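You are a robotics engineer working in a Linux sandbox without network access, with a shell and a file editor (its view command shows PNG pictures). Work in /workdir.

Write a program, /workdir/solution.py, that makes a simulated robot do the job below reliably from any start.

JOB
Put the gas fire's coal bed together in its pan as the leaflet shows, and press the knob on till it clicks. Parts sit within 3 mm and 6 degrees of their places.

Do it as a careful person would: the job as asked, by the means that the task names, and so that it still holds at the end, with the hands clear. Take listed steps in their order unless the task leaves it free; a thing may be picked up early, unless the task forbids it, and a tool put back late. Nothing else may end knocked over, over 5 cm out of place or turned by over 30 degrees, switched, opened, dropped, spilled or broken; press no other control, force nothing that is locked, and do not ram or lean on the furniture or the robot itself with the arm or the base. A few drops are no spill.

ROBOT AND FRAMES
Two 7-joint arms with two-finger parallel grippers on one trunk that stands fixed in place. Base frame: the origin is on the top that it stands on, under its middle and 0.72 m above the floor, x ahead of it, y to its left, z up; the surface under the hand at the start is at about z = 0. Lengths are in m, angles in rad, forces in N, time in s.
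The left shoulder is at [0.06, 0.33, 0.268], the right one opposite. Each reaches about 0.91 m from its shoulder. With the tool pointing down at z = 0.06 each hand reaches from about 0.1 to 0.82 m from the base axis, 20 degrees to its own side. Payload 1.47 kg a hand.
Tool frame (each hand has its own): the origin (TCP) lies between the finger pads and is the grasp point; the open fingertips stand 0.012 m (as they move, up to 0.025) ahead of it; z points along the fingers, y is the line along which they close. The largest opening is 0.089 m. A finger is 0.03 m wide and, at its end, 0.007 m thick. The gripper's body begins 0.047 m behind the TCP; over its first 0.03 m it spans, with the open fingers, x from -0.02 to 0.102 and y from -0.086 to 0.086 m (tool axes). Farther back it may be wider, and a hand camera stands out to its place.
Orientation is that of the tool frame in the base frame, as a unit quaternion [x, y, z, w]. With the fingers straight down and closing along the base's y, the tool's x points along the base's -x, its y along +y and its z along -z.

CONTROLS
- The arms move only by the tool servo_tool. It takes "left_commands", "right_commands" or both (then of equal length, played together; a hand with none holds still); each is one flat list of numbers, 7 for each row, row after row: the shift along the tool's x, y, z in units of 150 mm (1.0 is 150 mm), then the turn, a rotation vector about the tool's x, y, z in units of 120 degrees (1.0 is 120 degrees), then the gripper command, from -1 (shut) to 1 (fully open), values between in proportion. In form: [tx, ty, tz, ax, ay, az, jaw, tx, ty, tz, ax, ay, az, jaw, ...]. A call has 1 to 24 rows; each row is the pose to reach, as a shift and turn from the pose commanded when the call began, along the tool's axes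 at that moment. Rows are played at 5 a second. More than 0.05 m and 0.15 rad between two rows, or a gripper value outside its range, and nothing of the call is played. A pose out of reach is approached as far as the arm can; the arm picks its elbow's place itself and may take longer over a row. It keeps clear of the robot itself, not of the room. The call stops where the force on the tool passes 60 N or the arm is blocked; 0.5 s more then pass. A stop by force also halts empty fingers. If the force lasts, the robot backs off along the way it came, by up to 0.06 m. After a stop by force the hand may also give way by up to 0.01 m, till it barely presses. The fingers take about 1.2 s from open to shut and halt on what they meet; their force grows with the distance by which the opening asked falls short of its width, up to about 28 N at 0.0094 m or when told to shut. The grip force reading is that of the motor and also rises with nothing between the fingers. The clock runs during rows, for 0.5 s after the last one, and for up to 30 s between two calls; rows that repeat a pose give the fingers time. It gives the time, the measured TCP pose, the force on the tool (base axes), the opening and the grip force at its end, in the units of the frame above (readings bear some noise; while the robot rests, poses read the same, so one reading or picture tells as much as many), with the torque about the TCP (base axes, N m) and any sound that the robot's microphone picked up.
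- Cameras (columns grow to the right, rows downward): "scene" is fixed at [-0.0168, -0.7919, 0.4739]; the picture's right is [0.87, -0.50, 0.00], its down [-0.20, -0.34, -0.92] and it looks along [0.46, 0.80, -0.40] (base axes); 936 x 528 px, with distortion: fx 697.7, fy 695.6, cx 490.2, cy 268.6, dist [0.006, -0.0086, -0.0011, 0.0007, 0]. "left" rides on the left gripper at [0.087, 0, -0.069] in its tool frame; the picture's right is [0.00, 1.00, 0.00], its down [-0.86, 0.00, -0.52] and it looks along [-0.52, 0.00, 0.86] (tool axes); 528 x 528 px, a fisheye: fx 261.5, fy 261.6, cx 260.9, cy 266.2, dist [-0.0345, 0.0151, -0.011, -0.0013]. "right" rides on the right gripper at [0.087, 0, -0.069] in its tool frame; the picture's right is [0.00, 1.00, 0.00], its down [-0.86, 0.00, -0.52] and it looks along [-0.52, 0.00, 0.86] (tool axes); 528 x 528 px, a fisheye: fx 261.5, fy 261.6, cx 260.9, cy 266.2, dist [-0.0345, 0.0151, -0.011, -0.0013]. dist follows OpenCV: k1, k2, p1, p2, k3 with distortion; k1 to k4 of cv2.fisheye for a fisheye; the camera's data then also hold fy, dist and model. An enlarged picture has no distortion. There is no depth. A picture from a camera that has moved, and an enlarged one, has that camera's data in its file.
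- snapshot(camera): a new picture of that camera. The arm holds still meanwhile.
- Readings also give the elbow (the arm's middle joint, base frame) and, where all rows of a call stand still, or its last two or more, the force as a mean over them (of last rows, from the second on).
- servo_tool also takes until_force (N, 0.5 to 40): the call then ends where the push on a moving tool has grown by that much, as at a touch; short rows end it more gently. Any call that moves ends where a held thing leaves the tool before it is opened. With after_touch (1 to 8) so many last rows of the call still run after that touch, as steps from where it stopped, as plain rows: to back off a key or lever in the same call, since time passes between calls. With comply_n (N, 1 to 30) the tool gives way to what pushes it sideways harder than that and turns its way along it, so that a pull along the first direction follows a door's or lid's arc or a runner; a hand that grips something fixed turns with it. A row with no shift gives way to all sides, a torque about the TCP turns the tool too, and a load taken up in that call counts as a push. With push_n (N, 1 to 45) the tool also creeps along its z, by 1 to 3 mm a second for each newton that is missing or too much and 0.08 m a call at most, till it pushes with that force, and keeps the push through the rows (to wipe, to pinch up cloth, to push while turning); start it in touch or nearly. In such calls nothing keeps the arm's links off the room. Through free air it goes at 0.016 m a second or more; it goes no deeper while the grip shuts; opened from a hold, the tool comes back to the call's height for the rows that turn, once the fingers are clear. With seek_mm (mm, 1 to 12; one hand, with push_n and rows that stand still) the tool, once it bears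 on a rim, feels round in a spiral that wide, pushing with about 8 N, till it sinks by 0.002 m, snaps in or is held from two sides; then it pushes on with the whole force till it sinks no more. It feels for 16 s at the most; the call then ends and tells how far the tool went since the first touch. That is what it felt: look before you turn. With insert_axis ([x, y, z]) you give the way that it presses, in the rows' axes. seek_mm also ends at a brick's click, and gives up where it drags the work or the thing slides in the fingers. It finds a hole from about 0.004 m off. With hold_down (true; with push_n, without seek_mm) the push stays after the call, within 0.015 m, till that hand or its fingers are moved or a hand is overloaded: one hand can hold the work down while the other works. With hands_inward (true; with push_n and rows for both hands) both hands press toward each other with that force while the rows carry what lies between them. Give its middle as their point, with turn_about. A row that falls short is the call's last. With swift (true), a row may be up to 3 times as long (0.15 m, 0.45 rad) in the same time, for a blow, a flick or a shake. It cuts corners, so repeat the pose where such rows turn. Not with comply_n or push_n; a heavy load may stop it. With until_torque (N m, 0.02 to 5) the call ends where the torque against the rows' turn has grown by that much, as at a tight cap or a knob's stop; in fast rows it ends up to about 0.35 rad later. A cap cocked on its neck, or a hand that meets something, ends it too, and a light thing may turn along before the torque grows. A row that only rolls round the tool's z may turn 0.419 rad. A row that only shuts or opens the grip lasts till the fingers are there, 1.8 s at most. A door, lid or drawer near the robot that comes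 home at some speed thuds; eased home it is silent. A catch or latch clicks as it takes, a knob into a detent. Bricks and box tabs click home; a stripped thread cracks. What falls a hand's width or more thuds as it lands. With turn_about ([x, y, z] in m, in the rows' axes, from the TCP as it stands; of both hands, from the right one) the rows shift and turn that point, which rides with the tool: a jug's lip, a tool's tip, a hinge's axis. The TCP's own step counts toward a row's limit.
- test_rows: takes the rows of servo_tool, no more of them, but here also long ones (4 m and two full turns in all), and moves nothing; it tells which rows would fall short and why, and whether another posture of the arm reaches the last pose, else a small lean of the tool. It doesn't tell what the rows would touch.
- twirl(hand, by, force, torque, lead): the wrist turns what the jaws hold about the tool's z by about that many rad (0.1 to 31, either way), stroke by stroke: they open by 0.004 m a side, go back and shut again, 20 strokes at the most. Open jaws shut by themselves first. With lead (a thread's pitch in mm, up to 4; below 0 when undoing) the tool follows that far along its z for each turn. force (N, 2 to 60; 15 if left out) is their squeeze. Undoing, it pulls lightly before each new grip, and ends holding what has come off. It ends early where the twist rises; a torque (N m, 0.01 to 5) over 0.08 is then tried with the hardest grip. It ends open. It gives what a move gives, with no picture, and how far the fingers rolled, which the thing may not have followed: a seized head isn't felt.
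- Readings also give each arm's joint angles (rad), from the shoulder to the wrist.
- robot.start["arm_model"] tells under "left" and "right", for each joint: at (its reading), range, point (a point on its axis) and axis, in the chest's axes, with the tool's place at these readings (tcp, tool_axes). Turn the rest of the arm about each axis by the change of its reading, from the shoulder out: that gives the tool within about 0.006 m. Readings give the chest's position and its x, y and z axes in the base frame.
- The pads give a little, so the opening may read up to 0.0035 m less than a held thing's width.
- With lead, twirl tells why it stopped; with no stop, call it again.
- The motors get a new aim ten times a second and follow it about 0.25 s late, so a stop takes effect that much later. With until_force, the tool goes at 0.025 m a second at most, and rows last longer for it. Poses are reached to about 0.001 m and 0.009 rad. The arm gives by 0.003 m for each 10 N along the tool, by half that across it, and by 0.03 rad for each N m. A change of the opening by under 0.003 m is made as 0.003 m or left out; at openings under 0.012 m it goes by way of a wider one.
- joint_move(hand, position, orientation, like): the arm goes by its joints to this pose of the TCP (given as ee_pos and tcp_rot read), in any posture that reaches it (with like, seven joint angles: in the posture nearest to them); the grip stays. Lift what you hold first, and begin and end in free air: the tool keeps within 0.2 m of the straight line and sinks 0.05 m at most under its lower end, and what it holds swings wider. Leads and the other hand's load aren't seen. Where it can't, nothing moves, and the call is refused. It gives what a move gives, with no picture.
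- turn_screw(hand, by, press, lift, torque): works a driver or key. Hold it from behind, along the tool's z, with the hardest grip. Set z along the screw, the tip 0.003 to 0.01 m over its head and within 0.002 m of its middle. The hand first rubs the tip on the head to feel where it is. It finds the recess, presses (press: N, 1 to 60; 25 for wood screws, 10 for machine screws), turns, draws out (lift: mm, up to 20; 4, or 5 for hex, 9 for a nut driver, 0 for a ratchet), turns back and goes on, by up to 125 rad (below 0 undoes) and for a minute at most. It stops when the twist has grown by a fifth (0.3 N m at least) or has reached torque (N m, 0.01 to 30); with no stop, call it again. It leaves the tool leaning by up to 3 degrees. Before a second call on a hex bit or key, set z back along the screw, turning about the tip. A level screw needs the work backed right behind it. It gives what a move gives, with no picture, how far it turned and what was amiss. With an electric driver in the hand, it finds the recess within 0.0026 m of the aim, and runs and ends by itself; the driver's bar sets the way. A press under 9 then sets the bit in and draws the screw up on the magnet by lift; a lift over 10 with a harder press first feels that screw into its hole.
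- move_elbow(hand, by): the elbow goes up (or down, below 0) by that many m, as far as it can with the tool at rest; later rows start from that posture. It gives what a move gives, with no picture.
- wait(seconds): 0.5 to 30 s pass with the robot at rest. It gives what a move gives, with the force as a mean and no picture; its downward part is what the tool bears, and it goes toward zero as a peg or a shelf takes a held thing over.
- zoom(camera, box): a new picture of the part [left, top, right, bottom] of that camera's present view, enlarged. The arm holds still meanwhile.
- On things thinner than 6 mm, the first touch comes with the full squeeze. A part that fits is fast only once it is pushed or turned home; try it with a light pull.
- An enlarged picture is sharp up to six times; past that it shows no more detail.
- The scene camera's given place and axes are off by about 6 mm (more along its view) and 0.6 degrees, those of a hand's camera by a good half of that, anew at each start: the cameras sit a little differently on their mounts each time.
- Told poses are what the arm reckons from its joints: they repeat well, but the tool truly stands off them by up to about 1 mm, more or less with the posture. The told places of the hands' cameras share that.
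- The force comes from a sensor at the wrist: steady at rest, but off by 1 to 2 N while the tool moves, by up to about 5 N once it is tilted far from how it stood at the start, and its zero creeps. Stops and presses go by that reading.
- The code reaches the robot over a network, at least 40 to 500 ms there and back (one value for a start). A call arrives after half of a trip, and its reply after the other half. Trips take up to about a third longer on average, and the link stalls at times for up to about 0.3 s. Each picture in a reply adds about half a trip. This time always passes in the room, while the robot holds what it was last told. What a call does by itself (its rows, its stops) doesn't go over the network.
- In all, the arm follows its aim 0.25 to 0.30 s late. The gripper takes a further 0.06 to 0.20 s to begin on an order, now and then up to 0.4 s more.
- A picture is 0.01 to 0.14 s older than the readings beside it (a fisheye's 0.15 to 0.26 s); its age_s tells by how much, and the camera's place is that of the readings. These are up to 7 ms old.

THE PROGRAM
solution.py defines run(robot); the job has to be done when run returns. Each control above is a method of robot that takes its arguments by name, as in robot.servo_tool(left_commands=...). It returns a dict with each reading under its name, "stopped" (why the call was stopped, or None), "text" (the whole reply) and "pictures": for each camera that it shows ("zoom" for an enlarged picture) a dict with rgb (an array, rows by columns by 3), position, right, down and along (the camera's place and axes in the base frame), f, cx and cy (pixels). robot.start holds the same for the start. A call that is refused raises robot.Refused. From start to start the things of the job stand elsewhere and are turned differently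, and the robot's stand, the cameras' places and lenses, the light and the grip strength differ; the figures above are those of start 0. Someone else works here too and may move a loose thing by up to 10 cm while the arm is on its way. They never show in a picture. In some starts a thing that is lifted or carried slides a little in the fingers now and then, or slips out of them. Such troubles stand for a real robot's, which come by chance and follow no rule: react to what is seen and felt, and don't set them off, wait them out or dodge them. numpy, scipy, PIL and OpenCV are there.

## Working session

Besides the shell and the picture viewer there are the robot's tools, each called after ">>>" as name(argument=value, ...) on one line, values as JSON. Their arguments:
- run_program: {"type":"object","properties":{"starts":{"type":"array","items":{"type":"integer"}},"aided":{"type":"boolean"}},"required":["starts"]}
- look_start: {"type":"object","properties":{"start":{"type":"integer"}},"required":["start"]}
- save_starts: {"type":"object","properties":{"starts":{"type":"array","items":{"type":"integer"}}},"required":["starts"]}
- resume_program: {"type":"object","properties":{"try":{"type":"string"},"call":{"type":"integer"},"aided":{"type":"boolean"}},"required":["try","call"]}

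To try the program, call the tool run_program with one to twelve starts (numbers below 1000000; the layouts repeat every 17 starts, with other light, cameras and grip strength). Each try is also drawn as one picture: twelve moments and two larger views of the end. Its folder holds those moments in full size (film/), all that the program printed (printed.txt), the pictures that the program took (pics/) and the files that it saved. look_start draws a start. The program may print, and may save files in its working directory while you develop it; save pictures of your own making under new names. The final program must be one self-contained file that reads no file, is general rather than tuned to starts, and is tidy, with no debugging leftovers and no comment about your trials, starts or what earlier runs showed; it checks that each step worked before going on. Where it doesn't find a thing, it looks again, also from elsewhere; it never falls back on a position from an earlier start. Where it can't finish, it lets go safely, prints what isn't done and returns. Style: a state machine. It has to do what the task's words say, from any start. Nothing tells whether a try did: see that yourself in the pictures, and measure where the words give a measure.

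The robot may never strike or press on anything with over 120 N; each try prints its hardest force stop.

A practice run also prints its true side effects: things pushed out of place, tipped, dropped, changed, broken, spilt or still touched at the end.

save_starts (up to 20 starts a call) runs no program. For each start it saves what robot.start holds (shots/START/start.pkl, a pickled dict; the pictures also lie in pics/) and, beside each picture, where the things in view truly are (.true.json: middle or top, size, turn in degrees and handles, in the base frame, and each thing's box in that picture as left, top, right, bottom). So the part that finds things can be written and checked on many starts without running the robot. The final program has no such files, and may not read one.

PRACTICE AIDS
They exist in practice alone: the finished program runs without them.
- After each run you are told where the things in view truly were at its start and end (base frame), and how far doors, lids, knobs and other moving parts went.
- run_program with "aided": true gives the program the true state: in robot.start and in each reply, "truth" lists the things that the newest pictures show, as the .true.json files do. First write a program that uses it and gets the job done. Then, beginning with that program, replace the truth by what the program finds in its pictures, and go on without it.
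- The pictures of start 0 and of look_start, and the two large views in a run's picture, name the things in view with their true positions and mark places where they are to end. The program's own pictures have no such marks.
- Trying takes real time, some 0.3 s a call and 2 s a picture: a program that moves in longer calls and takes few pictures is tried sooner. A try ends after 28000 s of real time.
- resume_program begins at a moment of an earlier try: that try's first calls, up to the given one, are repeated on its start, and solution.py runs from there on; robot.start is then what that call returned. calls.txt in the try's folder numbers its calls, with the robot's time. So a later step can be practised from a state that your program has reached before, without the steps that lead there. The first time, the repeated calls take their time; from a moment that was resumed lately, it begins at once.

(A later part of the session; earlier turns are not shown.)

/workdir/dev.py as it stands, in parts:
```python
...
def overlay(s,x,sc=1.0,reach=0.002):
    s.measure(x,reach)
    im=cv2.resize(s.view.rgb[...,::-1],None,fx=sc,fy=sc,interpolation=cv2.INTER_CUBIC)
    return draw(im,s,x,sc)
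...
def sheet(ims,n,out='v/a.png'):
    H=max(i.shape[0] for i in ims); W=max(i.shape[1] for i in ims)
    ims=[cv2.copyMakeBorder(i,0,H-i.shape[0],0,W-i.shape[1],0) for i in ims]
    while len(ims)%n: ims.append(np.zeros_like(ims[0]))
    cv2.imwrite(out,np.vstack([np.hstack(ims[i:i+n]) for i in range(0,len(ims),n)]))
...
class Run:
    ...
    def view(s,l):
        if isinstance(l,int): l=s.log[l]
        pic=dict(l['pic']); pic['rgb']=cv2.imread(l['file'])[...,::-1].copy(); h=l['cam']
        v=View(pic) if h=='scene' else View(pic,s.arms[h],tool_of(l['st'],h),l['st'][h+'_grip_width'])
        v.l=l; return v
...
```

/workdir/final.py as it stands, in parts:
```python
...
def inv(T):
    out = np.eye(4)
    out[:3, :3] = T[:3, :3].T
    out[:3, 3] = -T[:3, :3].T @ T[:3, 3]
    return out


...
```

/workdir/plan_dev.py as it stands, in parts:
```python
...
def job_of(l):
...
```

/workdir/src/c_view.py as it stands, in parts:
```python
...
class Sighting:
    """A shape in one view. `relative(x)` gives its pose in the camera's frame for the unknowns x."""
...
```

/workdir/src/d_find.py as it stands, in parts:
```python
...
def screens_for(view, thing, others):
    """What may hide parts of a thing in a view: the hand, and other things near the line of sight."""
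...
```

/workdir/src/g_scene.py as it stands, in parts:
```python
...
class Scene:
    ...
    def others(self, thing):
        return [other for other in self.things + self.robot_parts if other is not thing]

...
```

```bash
cd /workdir && cat src/h_job.py src/i_run.py
```

```text
# ---------------------------------------------------------------- the job

MOST_ATTEMPTS = 14
LIFT, HOVER, MOST_SLIDE = 0.015, 0.010, 0.008
KNOB_PUSH = 45

# Where to try, from the seat's middle in the pan's frame, while a part lands on the seat's rim.
PROBES = 1.2 * MM * np.array([(0, 0, 0), (0, 0, 0), (0, 1, 0), (0, -1, 0), (1, 0, 0), (-1, 0, 0),
                              (1, 1, 0), (-1, -1, 0), (1, -1, 0), (-1, 1, 0)])


class Job:
    """The state machine. Each state is a method that gives the next one, or None at the end."""

    def __init__(self, robot):
        self.robot, readings = robot, dict(robot.start)
        self.arms = [Arm(robot, readings, name) for name in ("left", "right")]
        self.scene = Scene(self.arms)
        self.views = []
        self.placed = [None] * len(STEPS)
        self.attempts = collections.Counter()
        self.step = None                    # the step that the part in work is for; None if it is put aside
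        self.pick = self.goal = self.origin = None
        self.carries = self.misses = 0
        self.inspected = True
        self.trouble = ""

    def run(self):
        state = self.start
        while state:
            try:
                state = state()
            except self.robot.Refused as refusal:
                state = self.report if self.trouble else self.fail(f"the robot refused a call ({refusal})")

    def fail(self, trouble):
        self.trouble = trouble
        return self.finish

    @property
    def arm(self):
        return self.pick.arm

    @property
    def part(self):
        return self.pick.thing

    @property
    def clicked(self):
        return any("snap" in sound or "click" in sound for arm in self.arms for sound in arm.heard)

    # -- getting to know the table

    def start(self):
        for arm in self.arms:
            arm.move(raised(arm.aim, max(0.0, 0.33 - arm.aim[2, 3])))
        for arm in sorted(self.arms, key=lambda arm: -arm.side * arm.polar(arm.aim)[1]):
            self.scene.park(arm)
        return self.find_pan

    def find_pan(self):
        scene = self.scene
        for arm in self.arms:
            views = scene.survey(arm, SURVEYS[0]) or [arm.look()]
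            arm.mount = mount_by_fingers(views)
            self.views += views
        best = max(self.views, key=lambda view: max((pan.score for pan in scene.guesses([view], PAN)), default=0))
        scene.pan = scene.find(PAN, [best]) or scene.hunt(PAN)
        if not scene.pan:
            return self.fail("the pan was not found")
        scene.table = scene.pan.pose[2, 3]
        if not scene.find(LEAFLET, self.views):
            scene.hunt(LEAFLET)
        return self.calibrate

    def calibrate(self):
        views = [view for arm in self.arms[::-1] for view in self.scene.calibrate(arm) or self.scene.calibrate(arm)]
        self.views += views
        return self.take_stock if views else self.fail("the cameras got no good view of the pan")

    def take_stock(self):
        scene, parts = self.scene, [kind for kind, _ in STEPS]
        for leaflet in scene.of_kind(LEAFLET):
            leaflet.pose = refine([v for v in self.views if in_sight(v, leaflet)] or self.views, leaflet, []).pose
        for kind in [RACK, STAND] + parts:
            scene.find(kind, self.views)
        for kind in parts:
            if len(scene.of_kind(kind)) < parts.count(kind):
                scene.hunt(kind)
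        return self.choose

    # -- choosing

    def foot(self, step):
        """A step's seat in the pan's frame. A coal goes midway between its place and the hole under it."""
        kind, foot = STEPS[step]
        for support in self.scene.of_kind(SUPPORT) if kind is COAL else ():
            own = inv(self.scene.pan.pose) @ support.pose
            offsets = (apply(own, [(x, 0, 0) for x in HOLES]) - foot[:3, 3]) * (1, 1, 0)
            foot = shifted(foot, min(offsets, key=np.linalg.norm) / 2)
        return foot

    def seat(self, step):
        return None if step is None else self.scene.pan.pose @ self.foot(step)

    def options(self, step):
        """Groups of parts to move for a step, each with the step it is moved for, in the order to try them."""
        kind, loose = STEPS[step][0], self.scene.loose_parts()
        entering = [Thing(kind, raised(self.seat(step), height)) for height in (0.0, 0.025)]
        blocking = [thing for thing in loose if clearance(thing.surface, entering) < 0.003]
        if len(blocking) > 1 or any(thing.kind is not kind for thing in blocking):
            yield blocking, None
        wanted = [thing for thing in loose if thing.kind is kind]
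        astray = [thing for thing in wanted if self.scene.pan.gap(thing.surface) < 0.02]
        for group in ([thing for thing in blocking if thing.kind is kind], astray, wanted):
            yield group, step
        near_by = [thing for thing in loose if clearance(thing.surface, wanted + entering) < 0.035]
        yield [thing for thing in near_by if thing not in wanted] or near_by, None

    def choose(self):
        scene = self.scene
        if not self.inspected:
            return self.inspect
        if all(self.placed):
            return self.finish if self.clicked and self.attempts["press"] else self.press
        step = self.placed.index(None)
        kind = STEPS[step][0]
        self.attempts[step] += 1
        if self.attempts[step] > MOST_ATTEMPTS:
            return self.fail(f"the {kind.name} would not go into its place")
        if not any(thing.kind is kind for thing in scene.loose_parts()):
            return self.choose if scene.hunt(kind) else self.fail(f"no {kind.name} was found")
        for group, self.step in self.options(step):
            for self.pick, goal in moves([Planner(scene, thing, self.seat(self.step)) for thing in group]):
                scene.use(self.arm)
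                if self.feasible(goal):
                    return self.approach
        return self.fail(f"there is no way to take the {kind.name} to its place")

    def feasible(self, goal):
        """Ask the robot whether the arm can go to the part and on to the goal."""
        arm, scene, hand = self.arm, self.scene, whole_hand(self.pick.opening)
        pick, place = self.part.pose @ self.pick.grip.tool, goal.place @ self.pick.grip.tool
        rise = self.part.kind.depth + LIFT
        lifted = arm.lifted(pick, rise)
        there = next(routes(arm, arm.aim, backed(pick, LOOK_BACK), hand, scene.others(None), scene.table, CRUISE), None)
        over = next(routes(arm, lifted, raised(place, rise), hand, scene.others(self.part), scene.table), None)
        return there and over and arm.can_follow(there, [pick, lifted], over, [place])

    # -- taking a part

    def come_near(self, pick):
        pick.arm.order = pick.opening
        return self.scene.travel(pick.arm, backed(pick.thing.pose @ pick.grip.tool, LOOK_BACK))

    def back_off(self, arm):
        arm.move(backed(arm.aim, LOOK_BACK), 0.02)

    def take(self, pick):
        """Go in and close the fingers on a part. Tells whether they hold it; if not, the hand has backed off."""
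        _, thing, arm, grip, opening = pick
        expected, target = Thing(thing.kind, thing.pose), thing.pose @ grip.tool
        arm.move(backed(target, LOOK_BACK - 0.01))
        if arm.move(target, 0.005, until_force=10) and self.scene.recheck(arm.look(), thing):
            if alike(thing, expected, 0.004, 0.1):
                arm.grip(0.0)
                if abs(arm.opening - grip.width) < 0.006:
                    arm.load, arm.gripped, arm.slide = thing, inv(grip.tool), np.zeros(6)
                    return True
                arm.grip(opening)
        self.back_off(arm)
        return False

    def let_go(self, arm):
        if arm.load:
            arm.load.pose, arm.load = arm.tool @ arm.in_hand, None
        arm.grip(arm.opening + ROOM_TO_RELEASE + 0.002)
        self.back_off(arm)

    def watch_part(self):
        """Look how the held part sits in the fingers. Gives the view, or None if they are empty."""
        arm, part = self.arm, self.part
        view = arm.look()
        if not arm.holding:
            return None
        slide, part.score = sighted_in_hand(view, part.kind, arm.gripped, arm.slide)
        if part.score > FAINT:
            arm.slide = slide
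        part.pose = view.tool @ arm.in_hand
        return view

    def approach(self):
        planned = Thing(self.part.kind, self.part.pose)
        if not self.come_near(self.pick):
            self.scene.park(self.arm)
            return self.choose
        if not self.scene.recheck(self.arm.look(), self.part):
            return self.look_again
        return self.grasp if alike(self.part, planned, 0.006, 0.12) else self.choose

    def grasp(self):
        return self.lift if self.take(self.pick) else self.locate

    def lift(self):
        arm = self.arm
        for each in self.arms:
            each.heard.clear()
        self.origin, self.carries = self.part.pose, 0
        if not arm.move(arm.lifted(arm.aim, self.part.kind.depth + LIFT), 0.008, until_force=20) and arm.holding:
            return self.put_down
        if not self.watch_part():
            return self.lost
        return self.carry if arm.slide[2] < MOST_SLIDE else self.put_back

    def put_back(self):
        """The part has slid toward the fingertips: put it back to take it anew, if it goes back to its place."""
        arm = self.arm
        arm.move(self.tool_for(self.origin, -0.008), 0.002, until_force=4)
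        if arm.holding and arm.tool[2, 3] - self.tool_for(self.origin)[2, 3] > 0.005:
            return self.retreat
        self.let_go(arm)
        return self.locate

    # -- carrying it

    def tool_for(self, place, height=0.0):
        """The tool's pose with the held part so far above a place."""
        return raised(place @ inv(self.arm.in_hand), height)

    def carry(self):
        arm, kind = self.arm, self.part.kind
        self.carries += 1
        seat = self.seat(self.step) if self.carries <= 4 else None
        grip = Grip(inv(arm.in_hand), self.pick.grip.width, 0.0)
        ways = {"seat": (kind.depth + 0.025, self.align), "hand": (0.0, self.hand_over), "table": (0.025, self.set_down)}
        for self.goal in Planner(self.scene, self.part, seat, margin=0.0).goals(arm, grip):
            height, state = ways[self.goal.way]
            if self.scene.travel(arm, self.tool_for(self.goal.place, height)):
                self.goal, self.misses = self.goal._replace(place=inv(self.scene.pan.pose) @ self.goal.place), 0
                return state
            if not self.watch_part():
                return self.lost
        return self.put_down

    def hand_over(self):
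        scene, giver, taking = self.scene, self.arm, self.goal.taker
        if not self.watch_part():
            return self.lost
        if self.come_near(taking) and self.watch_part() and scene.recheck(taking.arm.look(), self.part):
            if self.take(taking):
                self.let_go(giver)
                self.pick = taking
        scene.use(self.arm)
        return self.carry if self.watch_part() else self.lost

    def set_down(self):
        if not self.watch_part():
            return self.lost
        lowest = self.part.kind.lowest(self.part.pose)
        self.arm.move(raised(self.arm.aim, self.scene.table - lowest - 0.01), 0.003, until_force=4)
        self.let_go(self.arm)
        return self.locate

    def lower_to_touch(self, arm):
        arm.move(raised(arm.aim, self.scene.table - arm.aim[2, 3]), 0.005, until_force=5)
        self.let_go(arm)

    def put_down(self):
        """Put the part down where it is."""
        self.lower_to_touch(self.arm)
        self.inspected = False
        return self.locate

    # -- seating it

    def seated_tool(self, height=0.0):
        return self.tool_for(self.scene.pan.pose @ shifted(self.goal.place, PROBES[self.misses]), height)

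    def align(self):
        arm = self.arm
        for _ in range(4):
            view = self.watch_part()
            if not view:
                return self.lost
            if not self.scene.follow_pan([view]):
                self.step, self.inspected = None, False
                return self.carry
            hover = self.seated_tool(self.part.kind.depth + HOVER)
            distance, angle = apart(hover, arm.tool)
            if not arm.move(hover, 0.006, until_force=8):
                return self.retreat
            if distance < 0.003 and angle < 0.025:
                break
        return self.insert

    def retreat(self):
        self.arm.move(raised(self.arm.aim, 0.02), 0.01)
        return self.carry if self.watch_part() else self.lost

    def insert(self):
        arm, depth = self.arm, self.part.kind.depth
        arm.move(self.seated_tool(depth + 0.004), 0.005, until_force=6)
        arm.move(self.seated_tool(-0.01), 0.002, until_force=6)
        if not arm.holding:
            return self.lost
        if arm.tool[2, 3] - self.seated_tool()[2, 3] < 0.5 * depth:
            return self.release
        if self.misses == len(PROBES) - 1:
            self.step = None
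            return self.retreat
        self.misses += 1
        arm.move(raised(arm.aim, HOVER), 0.01)
        return self.align

    def release(self):
        self.let_go(self.arm)
        return self.check

    def check(self):
        """Turned as it was put in, the part has to be at the very place of its step."""
        foot = shifted(self.goal.place, STEPS[self.step][1][:3, 3] - self.goal.place[:3, 3])
        if not self.scene.sits(self.part, foot):
            return self.locate
        self.placed[self.step] = self.part
        self.scene.seated.append(self.part)
        return self.choose

    # -- finding a part again

    def lost(self):
        self.let_go(self.arm)
        self.inspected &= self.scene.pan.gap(self.part.middle[None]) > 0.15
        return self.look_again

    def locate(self):
        scene, part = self.scene, self.part
        seen = scene.closer(part)
        if seen.score < GOOD:
            return self.look_again
        part.pose = seen.pose
        return self.choose

    def look_again(self):
        self.scene.things.remove(self.part)
        if not self.scene.hunt(self.part.kind, self.part.middle):
            return self.fail(f"the {self.part.kind.name} was not found again")
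        return self.choose

    # -- the end

    def press(self):
        scene, knob = self.scene, self.placed[-1]
        self.attempts["press"] += 1
        if self.attempts["press"] > 4:
            return self.fail("the knob did not click")
        top = apply(knob.pose, (0, 0, KNOB.shape.corners[:, 2].max()))
        choices = cheapest(
            Pick(arm.strain(T) + 20 * lean + (arm is not scene.active) + crowding(T, 0.0, scene.others(knob), scene.table),
                 knob, arm, Grip(inv(knob.pose) @ T, 0.0, 0.0), 0.0)
            for arm in self.arms for heading in np.radians(ALL_ROUND) for lean in (0.0, 0.2)
            for T in [backed(tool_pose(top, heading, lean), fingertip(0.0))])
        for _, _, arm, grip, _ in choices[:6]:
            scene.use(arm)
            arm.order, T = 0.0, knob.pose @ grip.tool
            if scene.travel(arm, raised(T, 0.02)):
                arm.grip(0.0)
                arm.move(raised(T, -0.008), 0.003, until_force=6)
                arm.play([arm.aim] * 15, push_n=KNOB_PUSH)
                arm.move(raised(T, 0.04), 0.02)
                break
        self.inspected = False
        return self.choose

    def inspect(self):
        """Look at each part that was put in; one that has left its seat is to be put in again."""
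        scene, self.inspected = self.scene, True
        if not scene.find_pan_again():
            return self.fail("the pan was not found again")
        for step, thing in enumerate(self.placed):
            if not thing or (thing.kind is KNOB and self.clicked):
                continue
            own, place = inv(scene.pan.pose) @ thing.pose, STEPS[step][1]
            foot = min(same_places(thing.kind, place), key=lambda foot: apart(foot, own)[1])
            if not scene.sits(thing, flat(*place[:3, 3], yaw_of(foot if thing.kind.turns else own))):
                self.placed[step] = None
                scene.seated.remove(thing)
                if thing.score < GOOD:
                    scene.things.remove(thing)
                    scene.hunt(thing.kind, thing.middle)
        return self.choose

    def finish(self):
        for arm in (self.scene.active, self.scene.partner(self.scene.active)):
            if arm.holding:
                self.lower_to_touch(arm)
            self.scene.park(arm)
        return self.report

    def report(self):
        undone = [kind.name for (kind, _), thing in zip(STEPS, self.placed) if not thing]
        if not self.trouble:
            print("The coal bed is laid and the knob has clicked on.")
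            return None
        print(f"Not finished: {self.trouble}. Not in place: {', '.join(undone) or 'nothing'}.",
              f"The knob has {'' if self.clicked and self.placed[-1] else 'not '}clicked on.")
        return None


def run(robot):
    Job(robot).run()
```

```bash
cd /workdir && cat devlog.py plan_dev.py rep.py t20.py; ls runs; ls runs/019_start115 | head -30
```

```text
import pickle as _pickle, time as _time, traceback as _tb
np.set_printoptions(precision=2,suppress=True,linewidth=200)
_F=open("dev.txt","w")
def say(*a): print(*a,file=_F,flush=True)
KINDS={k.name:k for k in (PAN,RACK,STAND,PLAQUE,SUPPORT,CHEEK,FRET,COAL,KNOB)}; KINDS["gas fire leaflet"]=LEAFLET
class Spy:
    def __init__(s, robot):
        s.r=robot; s.start=robot.start; s.Refused=robot.Refused; s.n=0; s.log=[]; s.tag=""; s.job=None
        s.st={k:v for k,v in robot.start.items() if k not in("pictures","arm_model","text")}; s.truth=robot.start.get("truth") or []; s.low={}
    def __getattr__(s, name):
        f=getattr(s.r,name)
        def g(**kw):
            s.n+=1
            try: r=f(**kw)
            except s.Refused as e: say("      REFUSED",name,s.n,str(e)[:200]); raise
            if name=="test_rows" and "fall short" in r["text"]: say("      test_rows",s.n,r["text"][:160].replace("\n"," "))
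            if name=="joint_move": say("      joint_move",kw["hand"],s.n,r["stopped"])
            if name not in("snapshot","zoom","test_rows"):
                s.st.update({k:v for k,v in r.items() if k not in("pictures","text","truth")})
                if r.get("heard"): say("      HEARD",r["heard"],"call",s.n)
                if r.get("stopped") and ("as much as was asked" not in r["stopped"] or not s.tag.startswith(("insert","press","set_down"))): say("      STOPPED call",s.n,r["stopped"][:100])
                for h in("left","right"):
                    if h+"_elbow" in r and r[h+"_elbow"][2]<s.low.get(h,(9,))[0]: s.low[h]=(r[h+"_elbow"][2],s.n)
            if r.get("pictures"):
                s.truth=r.get("truth") or []; j=s.job
                k=list(r["pictures"])[0]
                s.log.append(dict(n=s.n,tag=s.tag,cam=kw.get("camera"),key=k,st=dict(s.st),truth=s.truth,pic={a:b for a,b in r["pictures"][k].items() if a!="rgb"},
                    things=[(t.kind.name,t.pose.copy(),t in j.scene.seated,j.pick is not None and t is j.part) for t in j.scene.things],mounts={a.name:a.mount for a in j.arms},
                    gripped={a.name:(a.gripped,a.slide) for a in j.arms},table=j.scene.table,ground=j.scene.ground,on_table=list(j.scene.on_table)))
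            return r
        return g
    def off(s,t):
        ts=[x for x in s.truth if KINDS.get(x["name"]) is t.kind]
        if not ts: return ""
        P=apply(t.pose,t.kind.shape.corners); c=t.middle
        if t.kind is COAL: c=apply(t.pose,(0,0,0.021))
        x=min(ts,key=lambda x:np.linalg.norm(c-x["centre"])); e=(c-x["centre"])*1000
        return "err %s tilt %.0f/%s dyaw %.0f"%(e.round(1),math.degrees(lean_of(t.pose)),x["tilt"],math.degrees(wrap(yaw_of(t.pose)-math.radians(x["yaw"]),2*math.pi/(t.kind.turns or 1))))
def _wrap(cls,name,after):
    f=getattr(cls,name)
    def g(self,*a,**k):
        r=f(self,*a,**k); after(self,r,*a,**k); return r
    g.__name__=name
    setattr(cls,name,g)
def _t(t): return "%s %.2f at %s lean %.0f"%(t.kind.name,t.score,(t.middle*1000).round(),math.degrees(lean_of(t.pose))) if t else "None"
HOOKS=[]
def run(robot):
    global refine, holes_seen
    hs=holes_seen
    def holes_seen(v,t,o):
        r=hs(v,t,o); say("      holes %.1f lean %.0f views %d"%(r,math.degrees(lean_of(t.pose)),len(v))); return r
    spy=Spy(robot); job=spy.job=Job(spy); t0=_time.process_time(); seq=[]; last={}
    plain=refine
    def refine(views,thing,*a,**k):
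        r=plain(views,thing,*a,**k)
        if thing.kind is PAN and a[1:] and a[1] is PAN_DRIFT: last["pan"]=r.score
        return r
    _wrap(Scene,"guesses",lambda s,r,v,k,*a,**kw: say("    guesses",k.name,len(v),[(round(float(t.score),2),(t.middle*1000).round().astype(int).tolist(),round(math.degrees(lean_of(t.pose)))) for t in r[:3]]))
    _wrap(Scene,"closer",lambda s,r,g,*a: say("    closer",_t(r),spy.off(r),"call",spy.n))
    _wrap(Scene,"calibrate",lambda s,r,a: say("    calib",a.name,bool(r),(a.mount[:3,3]*1000).round(1),(rotvec_of(a.mount)*1000).round(1),spy.off(s.pan)))
    _wrap(Scene,"travel",lambda s,r,a,*x,**k: r or say("      travel failed",a.name,a.polar(a.aim),a.polar(x[0]),"call",spy.n))
    _wrap(Scene,"recheck",lambda s,r,v,t: say("    recheck",r,spy.off(t)))
    _wrap(Scene,"follow_pan",lambda s,r,v: say("    pan",r,"%.2f"%last.get("pan",0),spy.off(s.pan)))
    _wrap(Scene,"hunt",lambda s,r,k,*a: say("    HUNT",k.name,_t(r),spy.off(r) if r else ""))
    def watched(j,r):
        if r is None: say("    not held",j.arm.opening); return
        d=j.arm.slide; say("    held %.2f"%j.part.score,"slid",(d[:3]*1000).round(1),np.degrees(d[3:]).round(1),spy.off(j.part))
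    _wrap(Job,"watch_part",watched)
    _wrap(Job,"take",lambda j,r,p: r or say("    TAKE FAILED",p.arm.name,spy.st[p.arm.name+"_grip_width"]))
    _wrap(Job,"insert",lambda j,r: say("    ->",r.__name__,"miss",j.misses))
    def sat(s,r,t,foot):
        d=inv(s.pan.pose@foot)@t.pose; say("    sits",r,t.kind.name,"%.2f"%t.score,(d[:3,3]*1000).round(1),"%.1f deg"%math.degrees(turned_from(t,s.pan.pose@foot)),spy.off(t))
    _wrap(Scene,"sits",sat)
    try:
        state=job.start
        while state:
            name=state.__name__; m=job.pick; spy.tag=name+(" "+m.thing.kind.name if m and name not in("choose","inspect") else "")
            if name not in("choose","release"): say(spy.tag,"call",spy.n,"t %.0f cpu %.0f"%(spy.st["time"],_time.process_time()-t0))
            state=state(); seq.append(name)
            for hook in HOOKS: state=hook(job,name,state) or state
            if state and state.__name__=="look_again": say("    TRUTH",[(x["centre"],x["size"],x["yaw"],x["tilt"]) for x in spy.truth if KINDS.get(x["name"]) is m.thing.kind])
            if name=="choose" and state.__name__=="approach": m=job.pick; say("CHOSE",m.thing.kind.name,m.arm.name,"step",job.step,"cost %.1f"%m.cost,"lean %.0f"%math.degrees(lean_of(m.thing.pose@m.grip.tool@TOOL_DOWN)),"width %.3f open %.3f"%(m.grip.width,m.opening))
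            if name=="carry" and job.goal: say("    GOAL",job.goal.way,"%.1f"%job.goal.cost,"yaw %.0f"%math.degrees(yaw_of(job.goal.place)),"tilt %.0f"%math.degrees(lean_of(job.goal.place)))
    except Exception: say(_tb.format_exc()); print("CRASH",_tb.format_exc()[-300:])
    finally:
        say("END",job.trouble or "ok","calls",spy.n,"pics",len(spy.log),"t %.0f cpu %.0f"%(spy.st["time"],_time.process_time()-t0),"elbows",spy.low,{k:seq.count(k) for k in("grasp","insert","lost","look_again","locate","hand_over","set_down","press") if seq.count(k)})
        _pickle.dump(spy.log,open("log.pkl","wb"))
from dev import *
for f in sorted(glob.glob('/workdir/src/[e-h]_*.py')): exec(compile(open(f).read(),f,'exec'))
START=pickle.load(open(sorted(glob.glob('shots/*/start.pkl'))[0],'rb'))
NAMES={k.name:k for k in (PAN,RACK,STAND,PLAQUE,SUPPORT,CHEEK,FRET,COAL,KNOB,LEAFLET)}
class FakeRobot:
    Refused=ValueError
    def __init__(s,st={}): s.start=dict(START); s.start.update(st)
    def test_rows(s,**k): return {"text":"ok"}
def job_of(l):
    job=Job(FakeRobot(l['st'])); sc=job.scene; cur=None
    for name,T,seated,moving in l['things']:
        t=Thing(NAMES[name],T); sc.things.append(t)
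        if seated: sc.seated.append(t)
        if moving: cur=t
        if name=='burner pan': sc.pan=t
    sc.table=l['table']; sc.ground=l['ground']; sc.on_table=l.get('on_table') or sc.on_table+[t.middle[:2] for t in sc.things]
    for a in job.arms:
        a.mount=l['mounts'][a.name]
        if 'gripped' in l: a.gripped,a.slide=l['gripped'][a.name]
    return job,sc,cur
def layout(i):
    job=Job(FakeRobot()); sc=job.scene
    for t in pickle.load(open('layouts.pkl','rb'))[i]:
        if t['name'] in KINDS: sc.things.append(Thing(KINDS[t['name']],from_truth(t)))
    sc.pan=sc.of_kind(PAN)[0]; sc.table=sc.pan.pose[2,3]; sc.on_table+=[t.middle[:2] for t in sc.things]
    for a in job.arms: a.aim=a.parked
    return job,sc
def lean_deg(T): return round(math.degrees(lean_of(T@TOOL_DOWN)))
import sys,glob,re
for d in sorted(glob.glob('runs/'+sys.argv[1]+'*')):
    L=open(d+'/dev.txt').read().split('\n'); print('==',d[5:],re.sub(r"elbows.*?\}","",L[-2])[:190]); state=''; lastn=''
    for l in L[:-2]:
        if l and not l.startswith(' '): state=l
        show=any(k in l for k in('TRUTH','not held','travel failed','REFUSED','sits False','recheck False','Traceback','Error','thud','calib left False','calib right False','STOPPED','TAKE FAILED','HUNT','pan False','GOAL hand','GOAL table','step None'))
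        m=re.search(r'held (\S+) slid \[(.*?)\] \[(.*?)\] err \[(.*?)\] tilt (\d+)/(\d+)',l)
        if m:
            sl=[float(x) for x in m[2].split()]; er=[float(x) for x in m[4].split()]
            if max(map(abs,er))>3.8 or abs(int(m[5])-int(m[6]))>2 or float(m[1])<0.5 or (len(sys.argv)>2 and max(map(abs,sl))>3): show=True
        m=re.search(r'closer \D+ (\S+) at .*lean (\d+)',l)
        if m and (float(m[1])<0.6 or int(m[2])>0): show=True
        m=re.search(r'-> (\w+) miss (\d+)',l)
        if m and m[1]!='align' and int(m[2])>2: show=True
        m=re.search(r'sits True \D+ (\S+) ',l)
        if m and float(m[1])<0.5: show=True
        if show: print('  ',' '.join(state.split()[:3])[:20],'|',re.sub(r'np.float64|array|  +',' ',l.strip())[:160])
from plan_dev import *
import time,collections
S=collections.defaultdict(list); t0=time.time()
for d in sorted(glob.glob('runs/019*')):
    R=Run(d)
    for i,l in enumerate(R.log[:-1]):
        tag=l['tag'].split()[0]
        if tag not in('approach','grasp','check'): continue
        job,sc,cur=job_of(R.log[i+1]); R.arms={a.name:a for a in job.arms}; v=R.view(l)
        if tag=='check' and not R.log[i+1]['tag'].startswith(('check','locate')): cur=[t for t,o in zip(sc.things,l['things']) if o[3]][0]
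        r=refine([v],cur,sc.others(cur),LOOSE*0.3,(5,3,1.5),0.0)
        tr=[t for t in l['truth'] if t['name']==cur.kind.name]; e=min([np.linalg.norm(r.middle-t['centre']) for t in tr],default=1)
        S[cur.kind.name[-6:],tag,e<0.008].append(round(r.score*100))
for k in sorted(S): print(k,sorted(S[k]))
print(time.time()-t0)
002_start1
003_start2
004_start15
005_start7
006_start1
006_start7
007_start7
008_start7
009_start7
010_start12
011_start12
012_start102
012_start103
012_start104
012_start105
012_start106
012_start107
012_start108
012_start109
012_start110
012_start111
012_start112
012_start113
013_start115
013_start116
014_start115
014_start117
014_start118
014_start119
014_start120
014_start121
014_start122
014_start123
014_start124
014_start125
014_start126
014_start127
015_start117
016_start7
017_start115
018_start115
018_start118
018_start124
019_start115
019_start118
019_start120
019_start124
calls.txt
dev.txt
film
film.png
log.pkl
pics
printed.txt
solution.py
```

```bash
cd /workdir && cat dev.py | head -80; cat lint.py; grep -n "plaque" runs/019_start115/dev.txt | head -60
```

```text
import pickle,glob,sys
for f in sorted(glob.glob('/workdir/src/[a-d]_*.py')): exec(compile(open(f).read(),f,'exec'))
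np.set_printoptions(precision=3,suppress=True,linewidth=170)
def tool_of(st,h): return pose(st[h+'_ee_pos'],Rotation.from_quat(st[h+'_tcp_rot']).as_rotvec())
def overlay(s,x,sc=1.0,reach=0.002):
    s.measure(x,reach)
    im=cv2.resize(s.view.rgb[...,::-1],None,fx=sc,fy=sc,interpolation=cv2.INTER_CUBIC)
    return draw(im,s,x,sc)
def draw(im,s,x,sc=1.0):
    if len(s.edges):
        gap,tr=s.match(x,0.6*MM)
        for u,t in zip(s.uv,tr):
            cv2.circle(im,(int((u[0]+.5)*sc*16-8),int((u[1]+.5)*sc*16-8)),14,(0,255,0) if t>0.4 else (255,0,255),-1,cv2.LINE_AA,4)
    return im
def sheet(ims,n,out='v/a.png'):
    H=max(i.shape[0] for i in ims); W=max(i.shape[1] for i in ims)
    ims=[cv2.copyMakeBorder(i,0,H-i.shape[0],0,W-i.shape[1],0) for i in ims]
    while len(ims)%n: ims.append(np.zeros_like(ims[0]))
    cv2.imwrite(out,np.vstack([np.hstack(ims[i:i+n]) for i in range(0,len(ims),n)]))
def rectify(view,rel,xs,ys,res,plane=lambda X,Y:np.stack([X,Y,0*X],-1),grid=10):
    X,Y=np.meshgrid(np.arange(xs[0],xs[1],res),np.arange(ys[1],ys[0],-res))
    uv=view.project(apply(rel,plane(X,Y)*MM))
    im=view.sample(uv,view.rgb)[...,::-1].copy()
    for x in np.arange(math.ceil(xs[0]/grid)*grid,xs[1],grid):
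        c=int(round((x-xs[0])/res)); cv2.putText(im,f'{x:g}',(c-8,10),0,0.35,(0,255,255))
        for y in np.arange(math.ceil(ys[0]/grid)*grid,ys[1],grid):
            cv2.drawMarker(im,(c,int(round((ys[1]-y)/res))),(0,255,255),0,5)
    for y in np.arange(math.ceil(ys[0]/grid)*grid,ys[1],grid): cv2.putText(im,f'{y:g}',(0,int((ys[1]-y)/res)+4),0,0.35,(0,255,255))
    return im
KINDS={k.name:k for k in (PAN,RACK,STAND,PLAQUE,SUPPORT,CHEEK,FRET,COAL,KNOB)}; KINDS["gas fire leaflet"]=LEAFLET
def from_truth(t):
    k=KINDS[t["name"]]; T=flat(t["centre"][0],t["centre"][1],t["foot_top_z"][0],math.radians(t["yaw"]))
    return T@pose((0.03,0,0)) if k is PAN else T
class FakeArm:
    def __init__(s,name): s.name=name; s.mount=np.eye(4); s.grey=0
class Run:
    def __init__(s,d):
        s.d=d if d.startswith('runs') else glob.glob('runs/'+d)[0]; s.log=pickle.load(open(s.d+'/log.pkl','rb')); s.arms={h:FakeArm(h) for h in('left','right')}
        fs=[f for f in sorted(glob.glob(s.d+'/pics/*.png'),key=lambda f:int(f.split('/')[-1].split('_')[0])) if not f.split('/')[-1].startswith('000')]
        if len(fs)!=len(s.log): print('count mismatch',s.d,len(fs),len(s.log))
        for l,f in zip(s.log,fs): l['file']=f
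    def view(s,l):
        if isinstance(l,int): l=s.log[l]
        pic=dict(l['pic']); pic['rgb']=cv2.imread(l['file'])[...,::-1].copy(); h=l['cam']
        v=View(pic) if h=='scene' else View(pic,s.arms[h],tool_of(l['st'],h),l['st'][h+'_grip_width'])
        v.l=l; return v
    def views(s,tag): return [s.view(l) for l in s.log if l['tag'].startswith(tag)]
def truths(v,kind=None): return [Thing(KINDS[t['name']],from_truth(t)) for t in v.l['truth'] if t['name'] in KINDS and (kind is None or KINDS[t['name']] is kind)]
def mounted(d):
    R=Run(d); M=pickle.load(open('mounts.pkl','rb'))
    for h,a in R.arms.items(): a.mount=M.get((R.d,h),np.eye(4)); a.pan=M.get((R.d,h,'pan'))
    return R
def show(v,things,others=(),sc=2,crop=None,size=600):
    ss=[Sighting(v,t.kind.shape,lambda x,t=t:inv(v.camera)@t.pose,screens_for(v,t,[o for o in list(others)+list(things) if o is not t])) for t in things]
    for s in ss: s.measure(0,0.002)
    uv=np.vstack([s.uv for s in ss if len(s.edges)]); c=(uv.min(0)+uv.max(0))/2; h=np.ptp(uv,axis=0).max()/2+12; sc=size/2/h
    im=cv2.resize(v.rgb[...,::-1],None,fx=sc,fy=sc,interpolation=cv2.INTER_CUBIC); im=(255*(im/255.)**0.7).astype(np.uint8)
    for s in ss: draw(im,s,0,sc)
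    return cv2.getRectSubPix(im,(size,size),tuple((c*sc).astype(float)))
def levelled(d):
    R=mounted(d); R.table=[t for x in R.log[:4] for t in x['truth'] if t['name']=='burner pan'][0]['foot_top_z'][0]
    for h,a in R.arms.items():
        if a.pan is None: continue
        a.mount=shifted(a.mount,np.array([0,-0.52,0.86])*(a.pan[2,3]-R.table)); a.pan=a.pan.copy(); a.pan[2,3]=R.table
    return R
def crop(v,shape,rel,c,h,size=500):
    s=Sighting(v,shape,lambda x:rel); s.measure(0,0.002); sc=size/2/h
    im=cv2.resize(v.rgb[...,::-1],None,fx=sc,fy=sc,interpolation=cv2.INTER_CUBIC); im=(255*(im/255.)**0.55).astype(np.uint8); draw(im,s,0,sc)
    return cv2.getRectSubPix(im,(size,size),(c[0]*sc,c[1]*sc))
import ast,sys,builtins,symtable,re
src=open(sys.argv[1]).read(); tree=ast.parse(src); top=symtable.symtable(src,'x','exec')
defined={s.get_name() for s in top.get_symbols() if s.is_assigned() or s.is_imported() or s.is_namespace()}|set(dir(builtins))
def walk(t):
    for s in t.get_symbols():
        if s.is_global() and s.is_referenced() and s.get_name() not in defined: print('undefined',s.get_name(),'in',t.get_name())
        if t.get_type()=='function' and s.is_local() and not s.is_referenced() and not s.get_name().startswith(('_','.')) and s.get_name()!='self':
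            def free(c): return any(s.get_name() in x.get_identifiers() or free(x) for x in c.get_children())
            if not free(t) and len(sys.argv)>2: print('unused local',s.get_name(),'in',t.get_name())
    for c in t.get_children(): walk(c)
walk(top)
attrs={n.attr for n in ast.walk(tree) if isinstance(n,ast.Attribute) and isinstance(n.ctx,ast.Store)}|{n.name for n in ast.walk(tree) if isinstance(n,ast.FunctionDef)}
for n in ast.walk(tree):
    if isinstance(n,ast.Attribute) and n.attr not in attrs and ((isinstance(n.value,ast.Name) and n.value.id in('self','scene','arm')) or (isinstance(n.value,ast.Attribute) and n.value.attr in('scene','arm'))): print('attr?',n.attr,n.lineno)
if len(sys.argv)>2:
    for name in sorted((defined-set(dir(builtins)))|attrs):
        if len(re.findall(r'\b'+name+r'\b',src))<2: print('unused',name)
    for i,l in enumerate(src.split('\n')):
        if len(l)>120: print('long',i+1,len(l))
19:    guesses burner plaque 12 [(0.7, [259, 528, 2], 0), (0.33, [281, 529, 2], 0), (0.28, [233, 527, 2], 0)]
31:CHOSE burner plaque left step 0 cost 0.0 lean 0 width 0.038 open 0.058
32:approach burner plaque call 113 t 274 cpu 79
34:grasp burner plaque call 118 t 295 cpu 79
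36:lift burner plaque call 123 t 304 cpu 79
38:carry burner plaque call 126 t 309 cpu 80
40:align burner plaque call 128 t 316 cpu 80
45:insert burner plaque call 134 t 325 cpu 82
47:check burner plaque call 138 t 334 cpu 82
51:    sits False burner plaque 0.82 [-6.4 -0.4  3.5] 5.9 deg err [-7.3 86.3 -5.4] tilt 6/5 dyaw -0
52:locate burner plaque call 151 t 355 cpu 83
53:    closer burner plaque 0.79 at [331. 262.  31.] lean 6 err [-7.5 86.4 -4.2] tilt 6/5 dyaw -0 call 163
54:CHOSE burner plaque left step 0 cost 1.6 lean 6 width 0.038 open 0.058
55:approach burner plaque call 164 t 373 cpu 84
57:grasp burner plaque call 168 t 379 cpu 84
59:lift burner plaque call 173 t 390 cpu 84
61:put_back burner plaque call 176 t 393 cpu 84
62:locate burner plaque call 179 t 399 cpu 84
63:    closer burner plaque 0.74 at [330. 270.  31.] lean 5 err [-8.9 86.6 -4.3] tilt 5/5 dyaw -1 call 192
64:CHOSE burner plaque left step 0 cost 1.7 lean 5 width 0.038 open 0.058
65:approach burner plaque call 193 t 420 cpu 85
67:grasp burner plaque call 197 t 426 cpu 85
69:lift burner plaque call 202 t 436 cpu 85
71:put_back burner plaque call 205 t 439 cpu 85
72:locate burner plaque call 208 t 444 cpu 85
73:    closer burner plaque 0.76 at [330. 264.  27.] lean 6 err [-7.8 78.3 -7.8] tilt 6/4 dyaw 0 call 220
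74:CHOSE burner plaque left step 0 cost 3.8 lean 6 width 0.038 open 0.058
75:approach burner plaque call 221 t 463 cpu 86
77:grasp burner plaque call 225 t 470 cpu 86
79:lift burner plaque call 230 t 479 cpu 86
81:put_back burner plaque call 233 t 483 cpu 86
82:locate burner plaque call 236 t 489 cpu 86
83:    closer burner plaque 0.56 at [332. 271.  32.] lean 7 err [-12.6  83.1  -5.3] tilt 7/0 dyaw -2 call 249
84:CHOSE burner plaque left step 0 cost 1.3 lean 7 width 0.038 open 0.058
85:approach burner plaque call 250 t 509 cpu 87
87:grasp burner plaque call 254 t 516 cpu 87
89:lift burner plaque call 259 t 526 cpu 87
91:carry burner plaque call 262 t 529 cpu 88
93:set_down burner plaque call 264 t 536 cpu 88
95:locate burner plaque call 269 t 545 cpu 89
96:    closer burner plaque 0.43 at [342. 559.   3.] lean 4 err [-87.7   0.3  -0.4] tilt 4/0 dyaw 0 call 281
98:look_again burner plaque call 281 t 565 cpu 89
99:    guesses burner plaque 3 [(0.94, [430, 558, 8], 2), (0.93, [430, 558, 8], 2), (0.92, [431, 564, 5], 91)]
100:    closer burner plaque 0.85 at [431. 558.   2.] lean 0 err [ 1.2 -0.6 -1.1] tilt 0/0 dyaw 0 call 301
101:    HUNT burner plaque burner plaque 0.85 at [431. 558.   2.] lean 0 err [ 1.2 -0.6 -1.1] tilt 0/0 dyaw 0
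102:CHOSE burner plaque left step 0 cost 1.6 lean 15 width 0.038 open 0.058
103:approach burner plaque call 302 t 607 cpu 100
105:grasp burner plaque call 306 t 613 cpu 100
107:lift burner plaque call 311 t 623 cpu 100
109:carry burner plaque call 314 t 627 cpu 101
123:put_down burner plaque call 326 t 655 cpu 116
125:locate burner plaque call 329 t 662 cpu 116
126:    closer burner plaque 0.86 at [431. 558.   2.] lean 0 err [ 1.3 -0.9 -1.1] tilt 0/0 dyaw 0 call 337
129:CHOSE burner plaque left step 0 cost 1.6 lean 15 width 0.038 open 0.058
130:approach burner plaque call 346 t 689 cpu 117
132:grasp burner plaque call 350 t 697 cpu 117
134:lift burner plaque call 355 t 707 cpu 117
136:carry burner plaque call 358 t 710 cpu 117
142:set_down burner plaque call 364 t 725 cpu 125
144:locate burner plaque call 369 t 734 cpu 125
```

View /workdir/runs/019_start115/film.png

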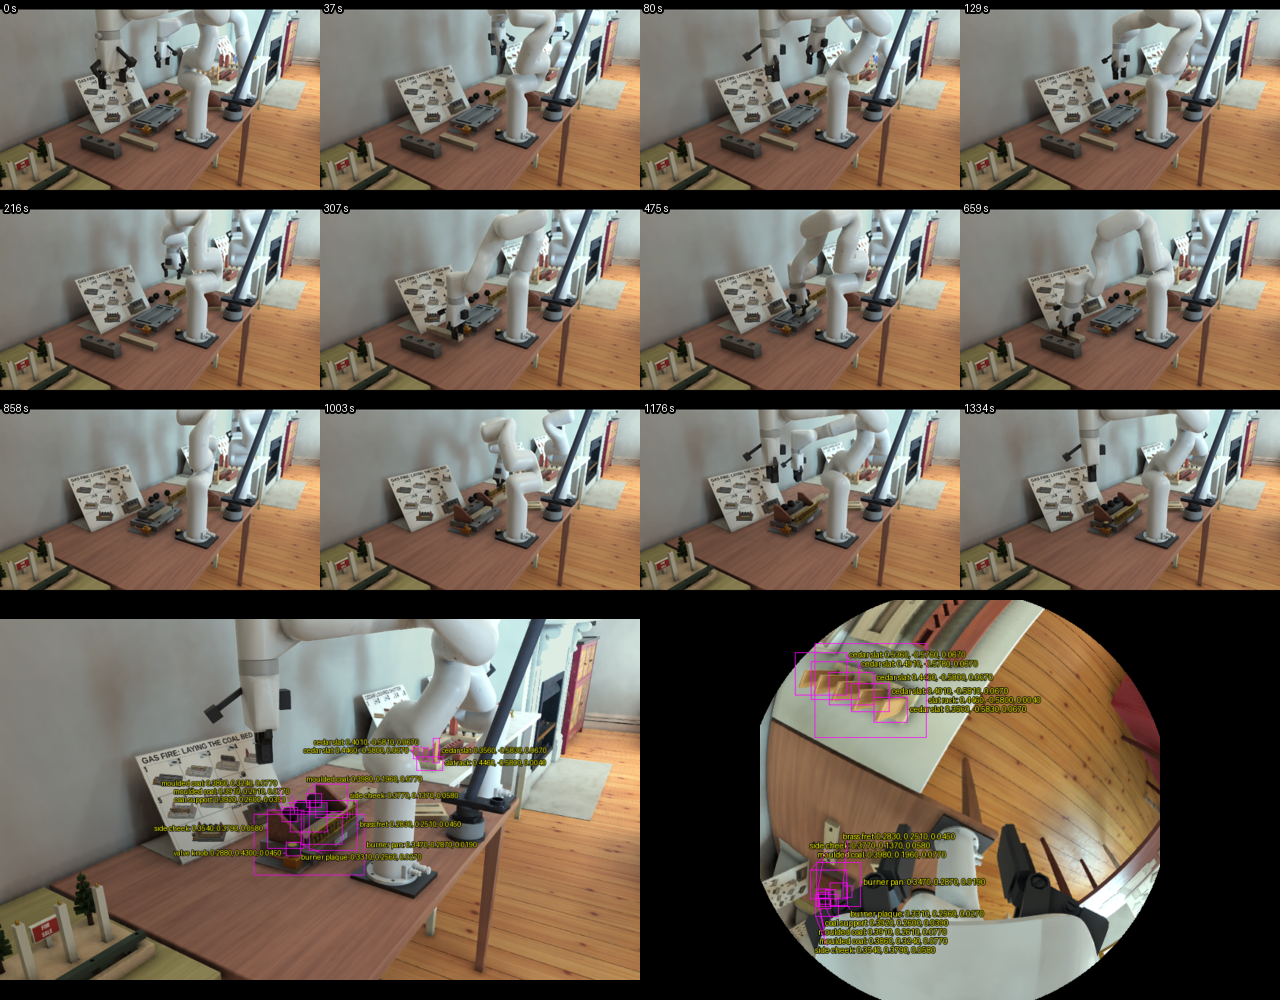

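```bash
cd /workdir && cat > t21.py <<'E'
from plan_dev import *
R=Run('019_start115'); ims=[]
for i,l in enumerate(R.log[:-1]):
    if 113<l['n']<165:
        job,sc,cur=job_of(R.log[i+1]); R.arms={a.name:a for a in job.arms}; v=R.view(l)
        s=Sighting(v,cur.kind.shape,lambda x:inv(v.camera)@cur.pose,screens_for(v,cur,sc.others(cur)))
        im=overlay(s,0,0.85); cv2.putText(im,'%d %d %s'%(i,l['n'],l['tag'][:8]),(0,20),0,0.6,(0,255,255),2); ims.append(im)
sheet(ims[:9],3)
E
python t21.py
```

```text
(no output)
```

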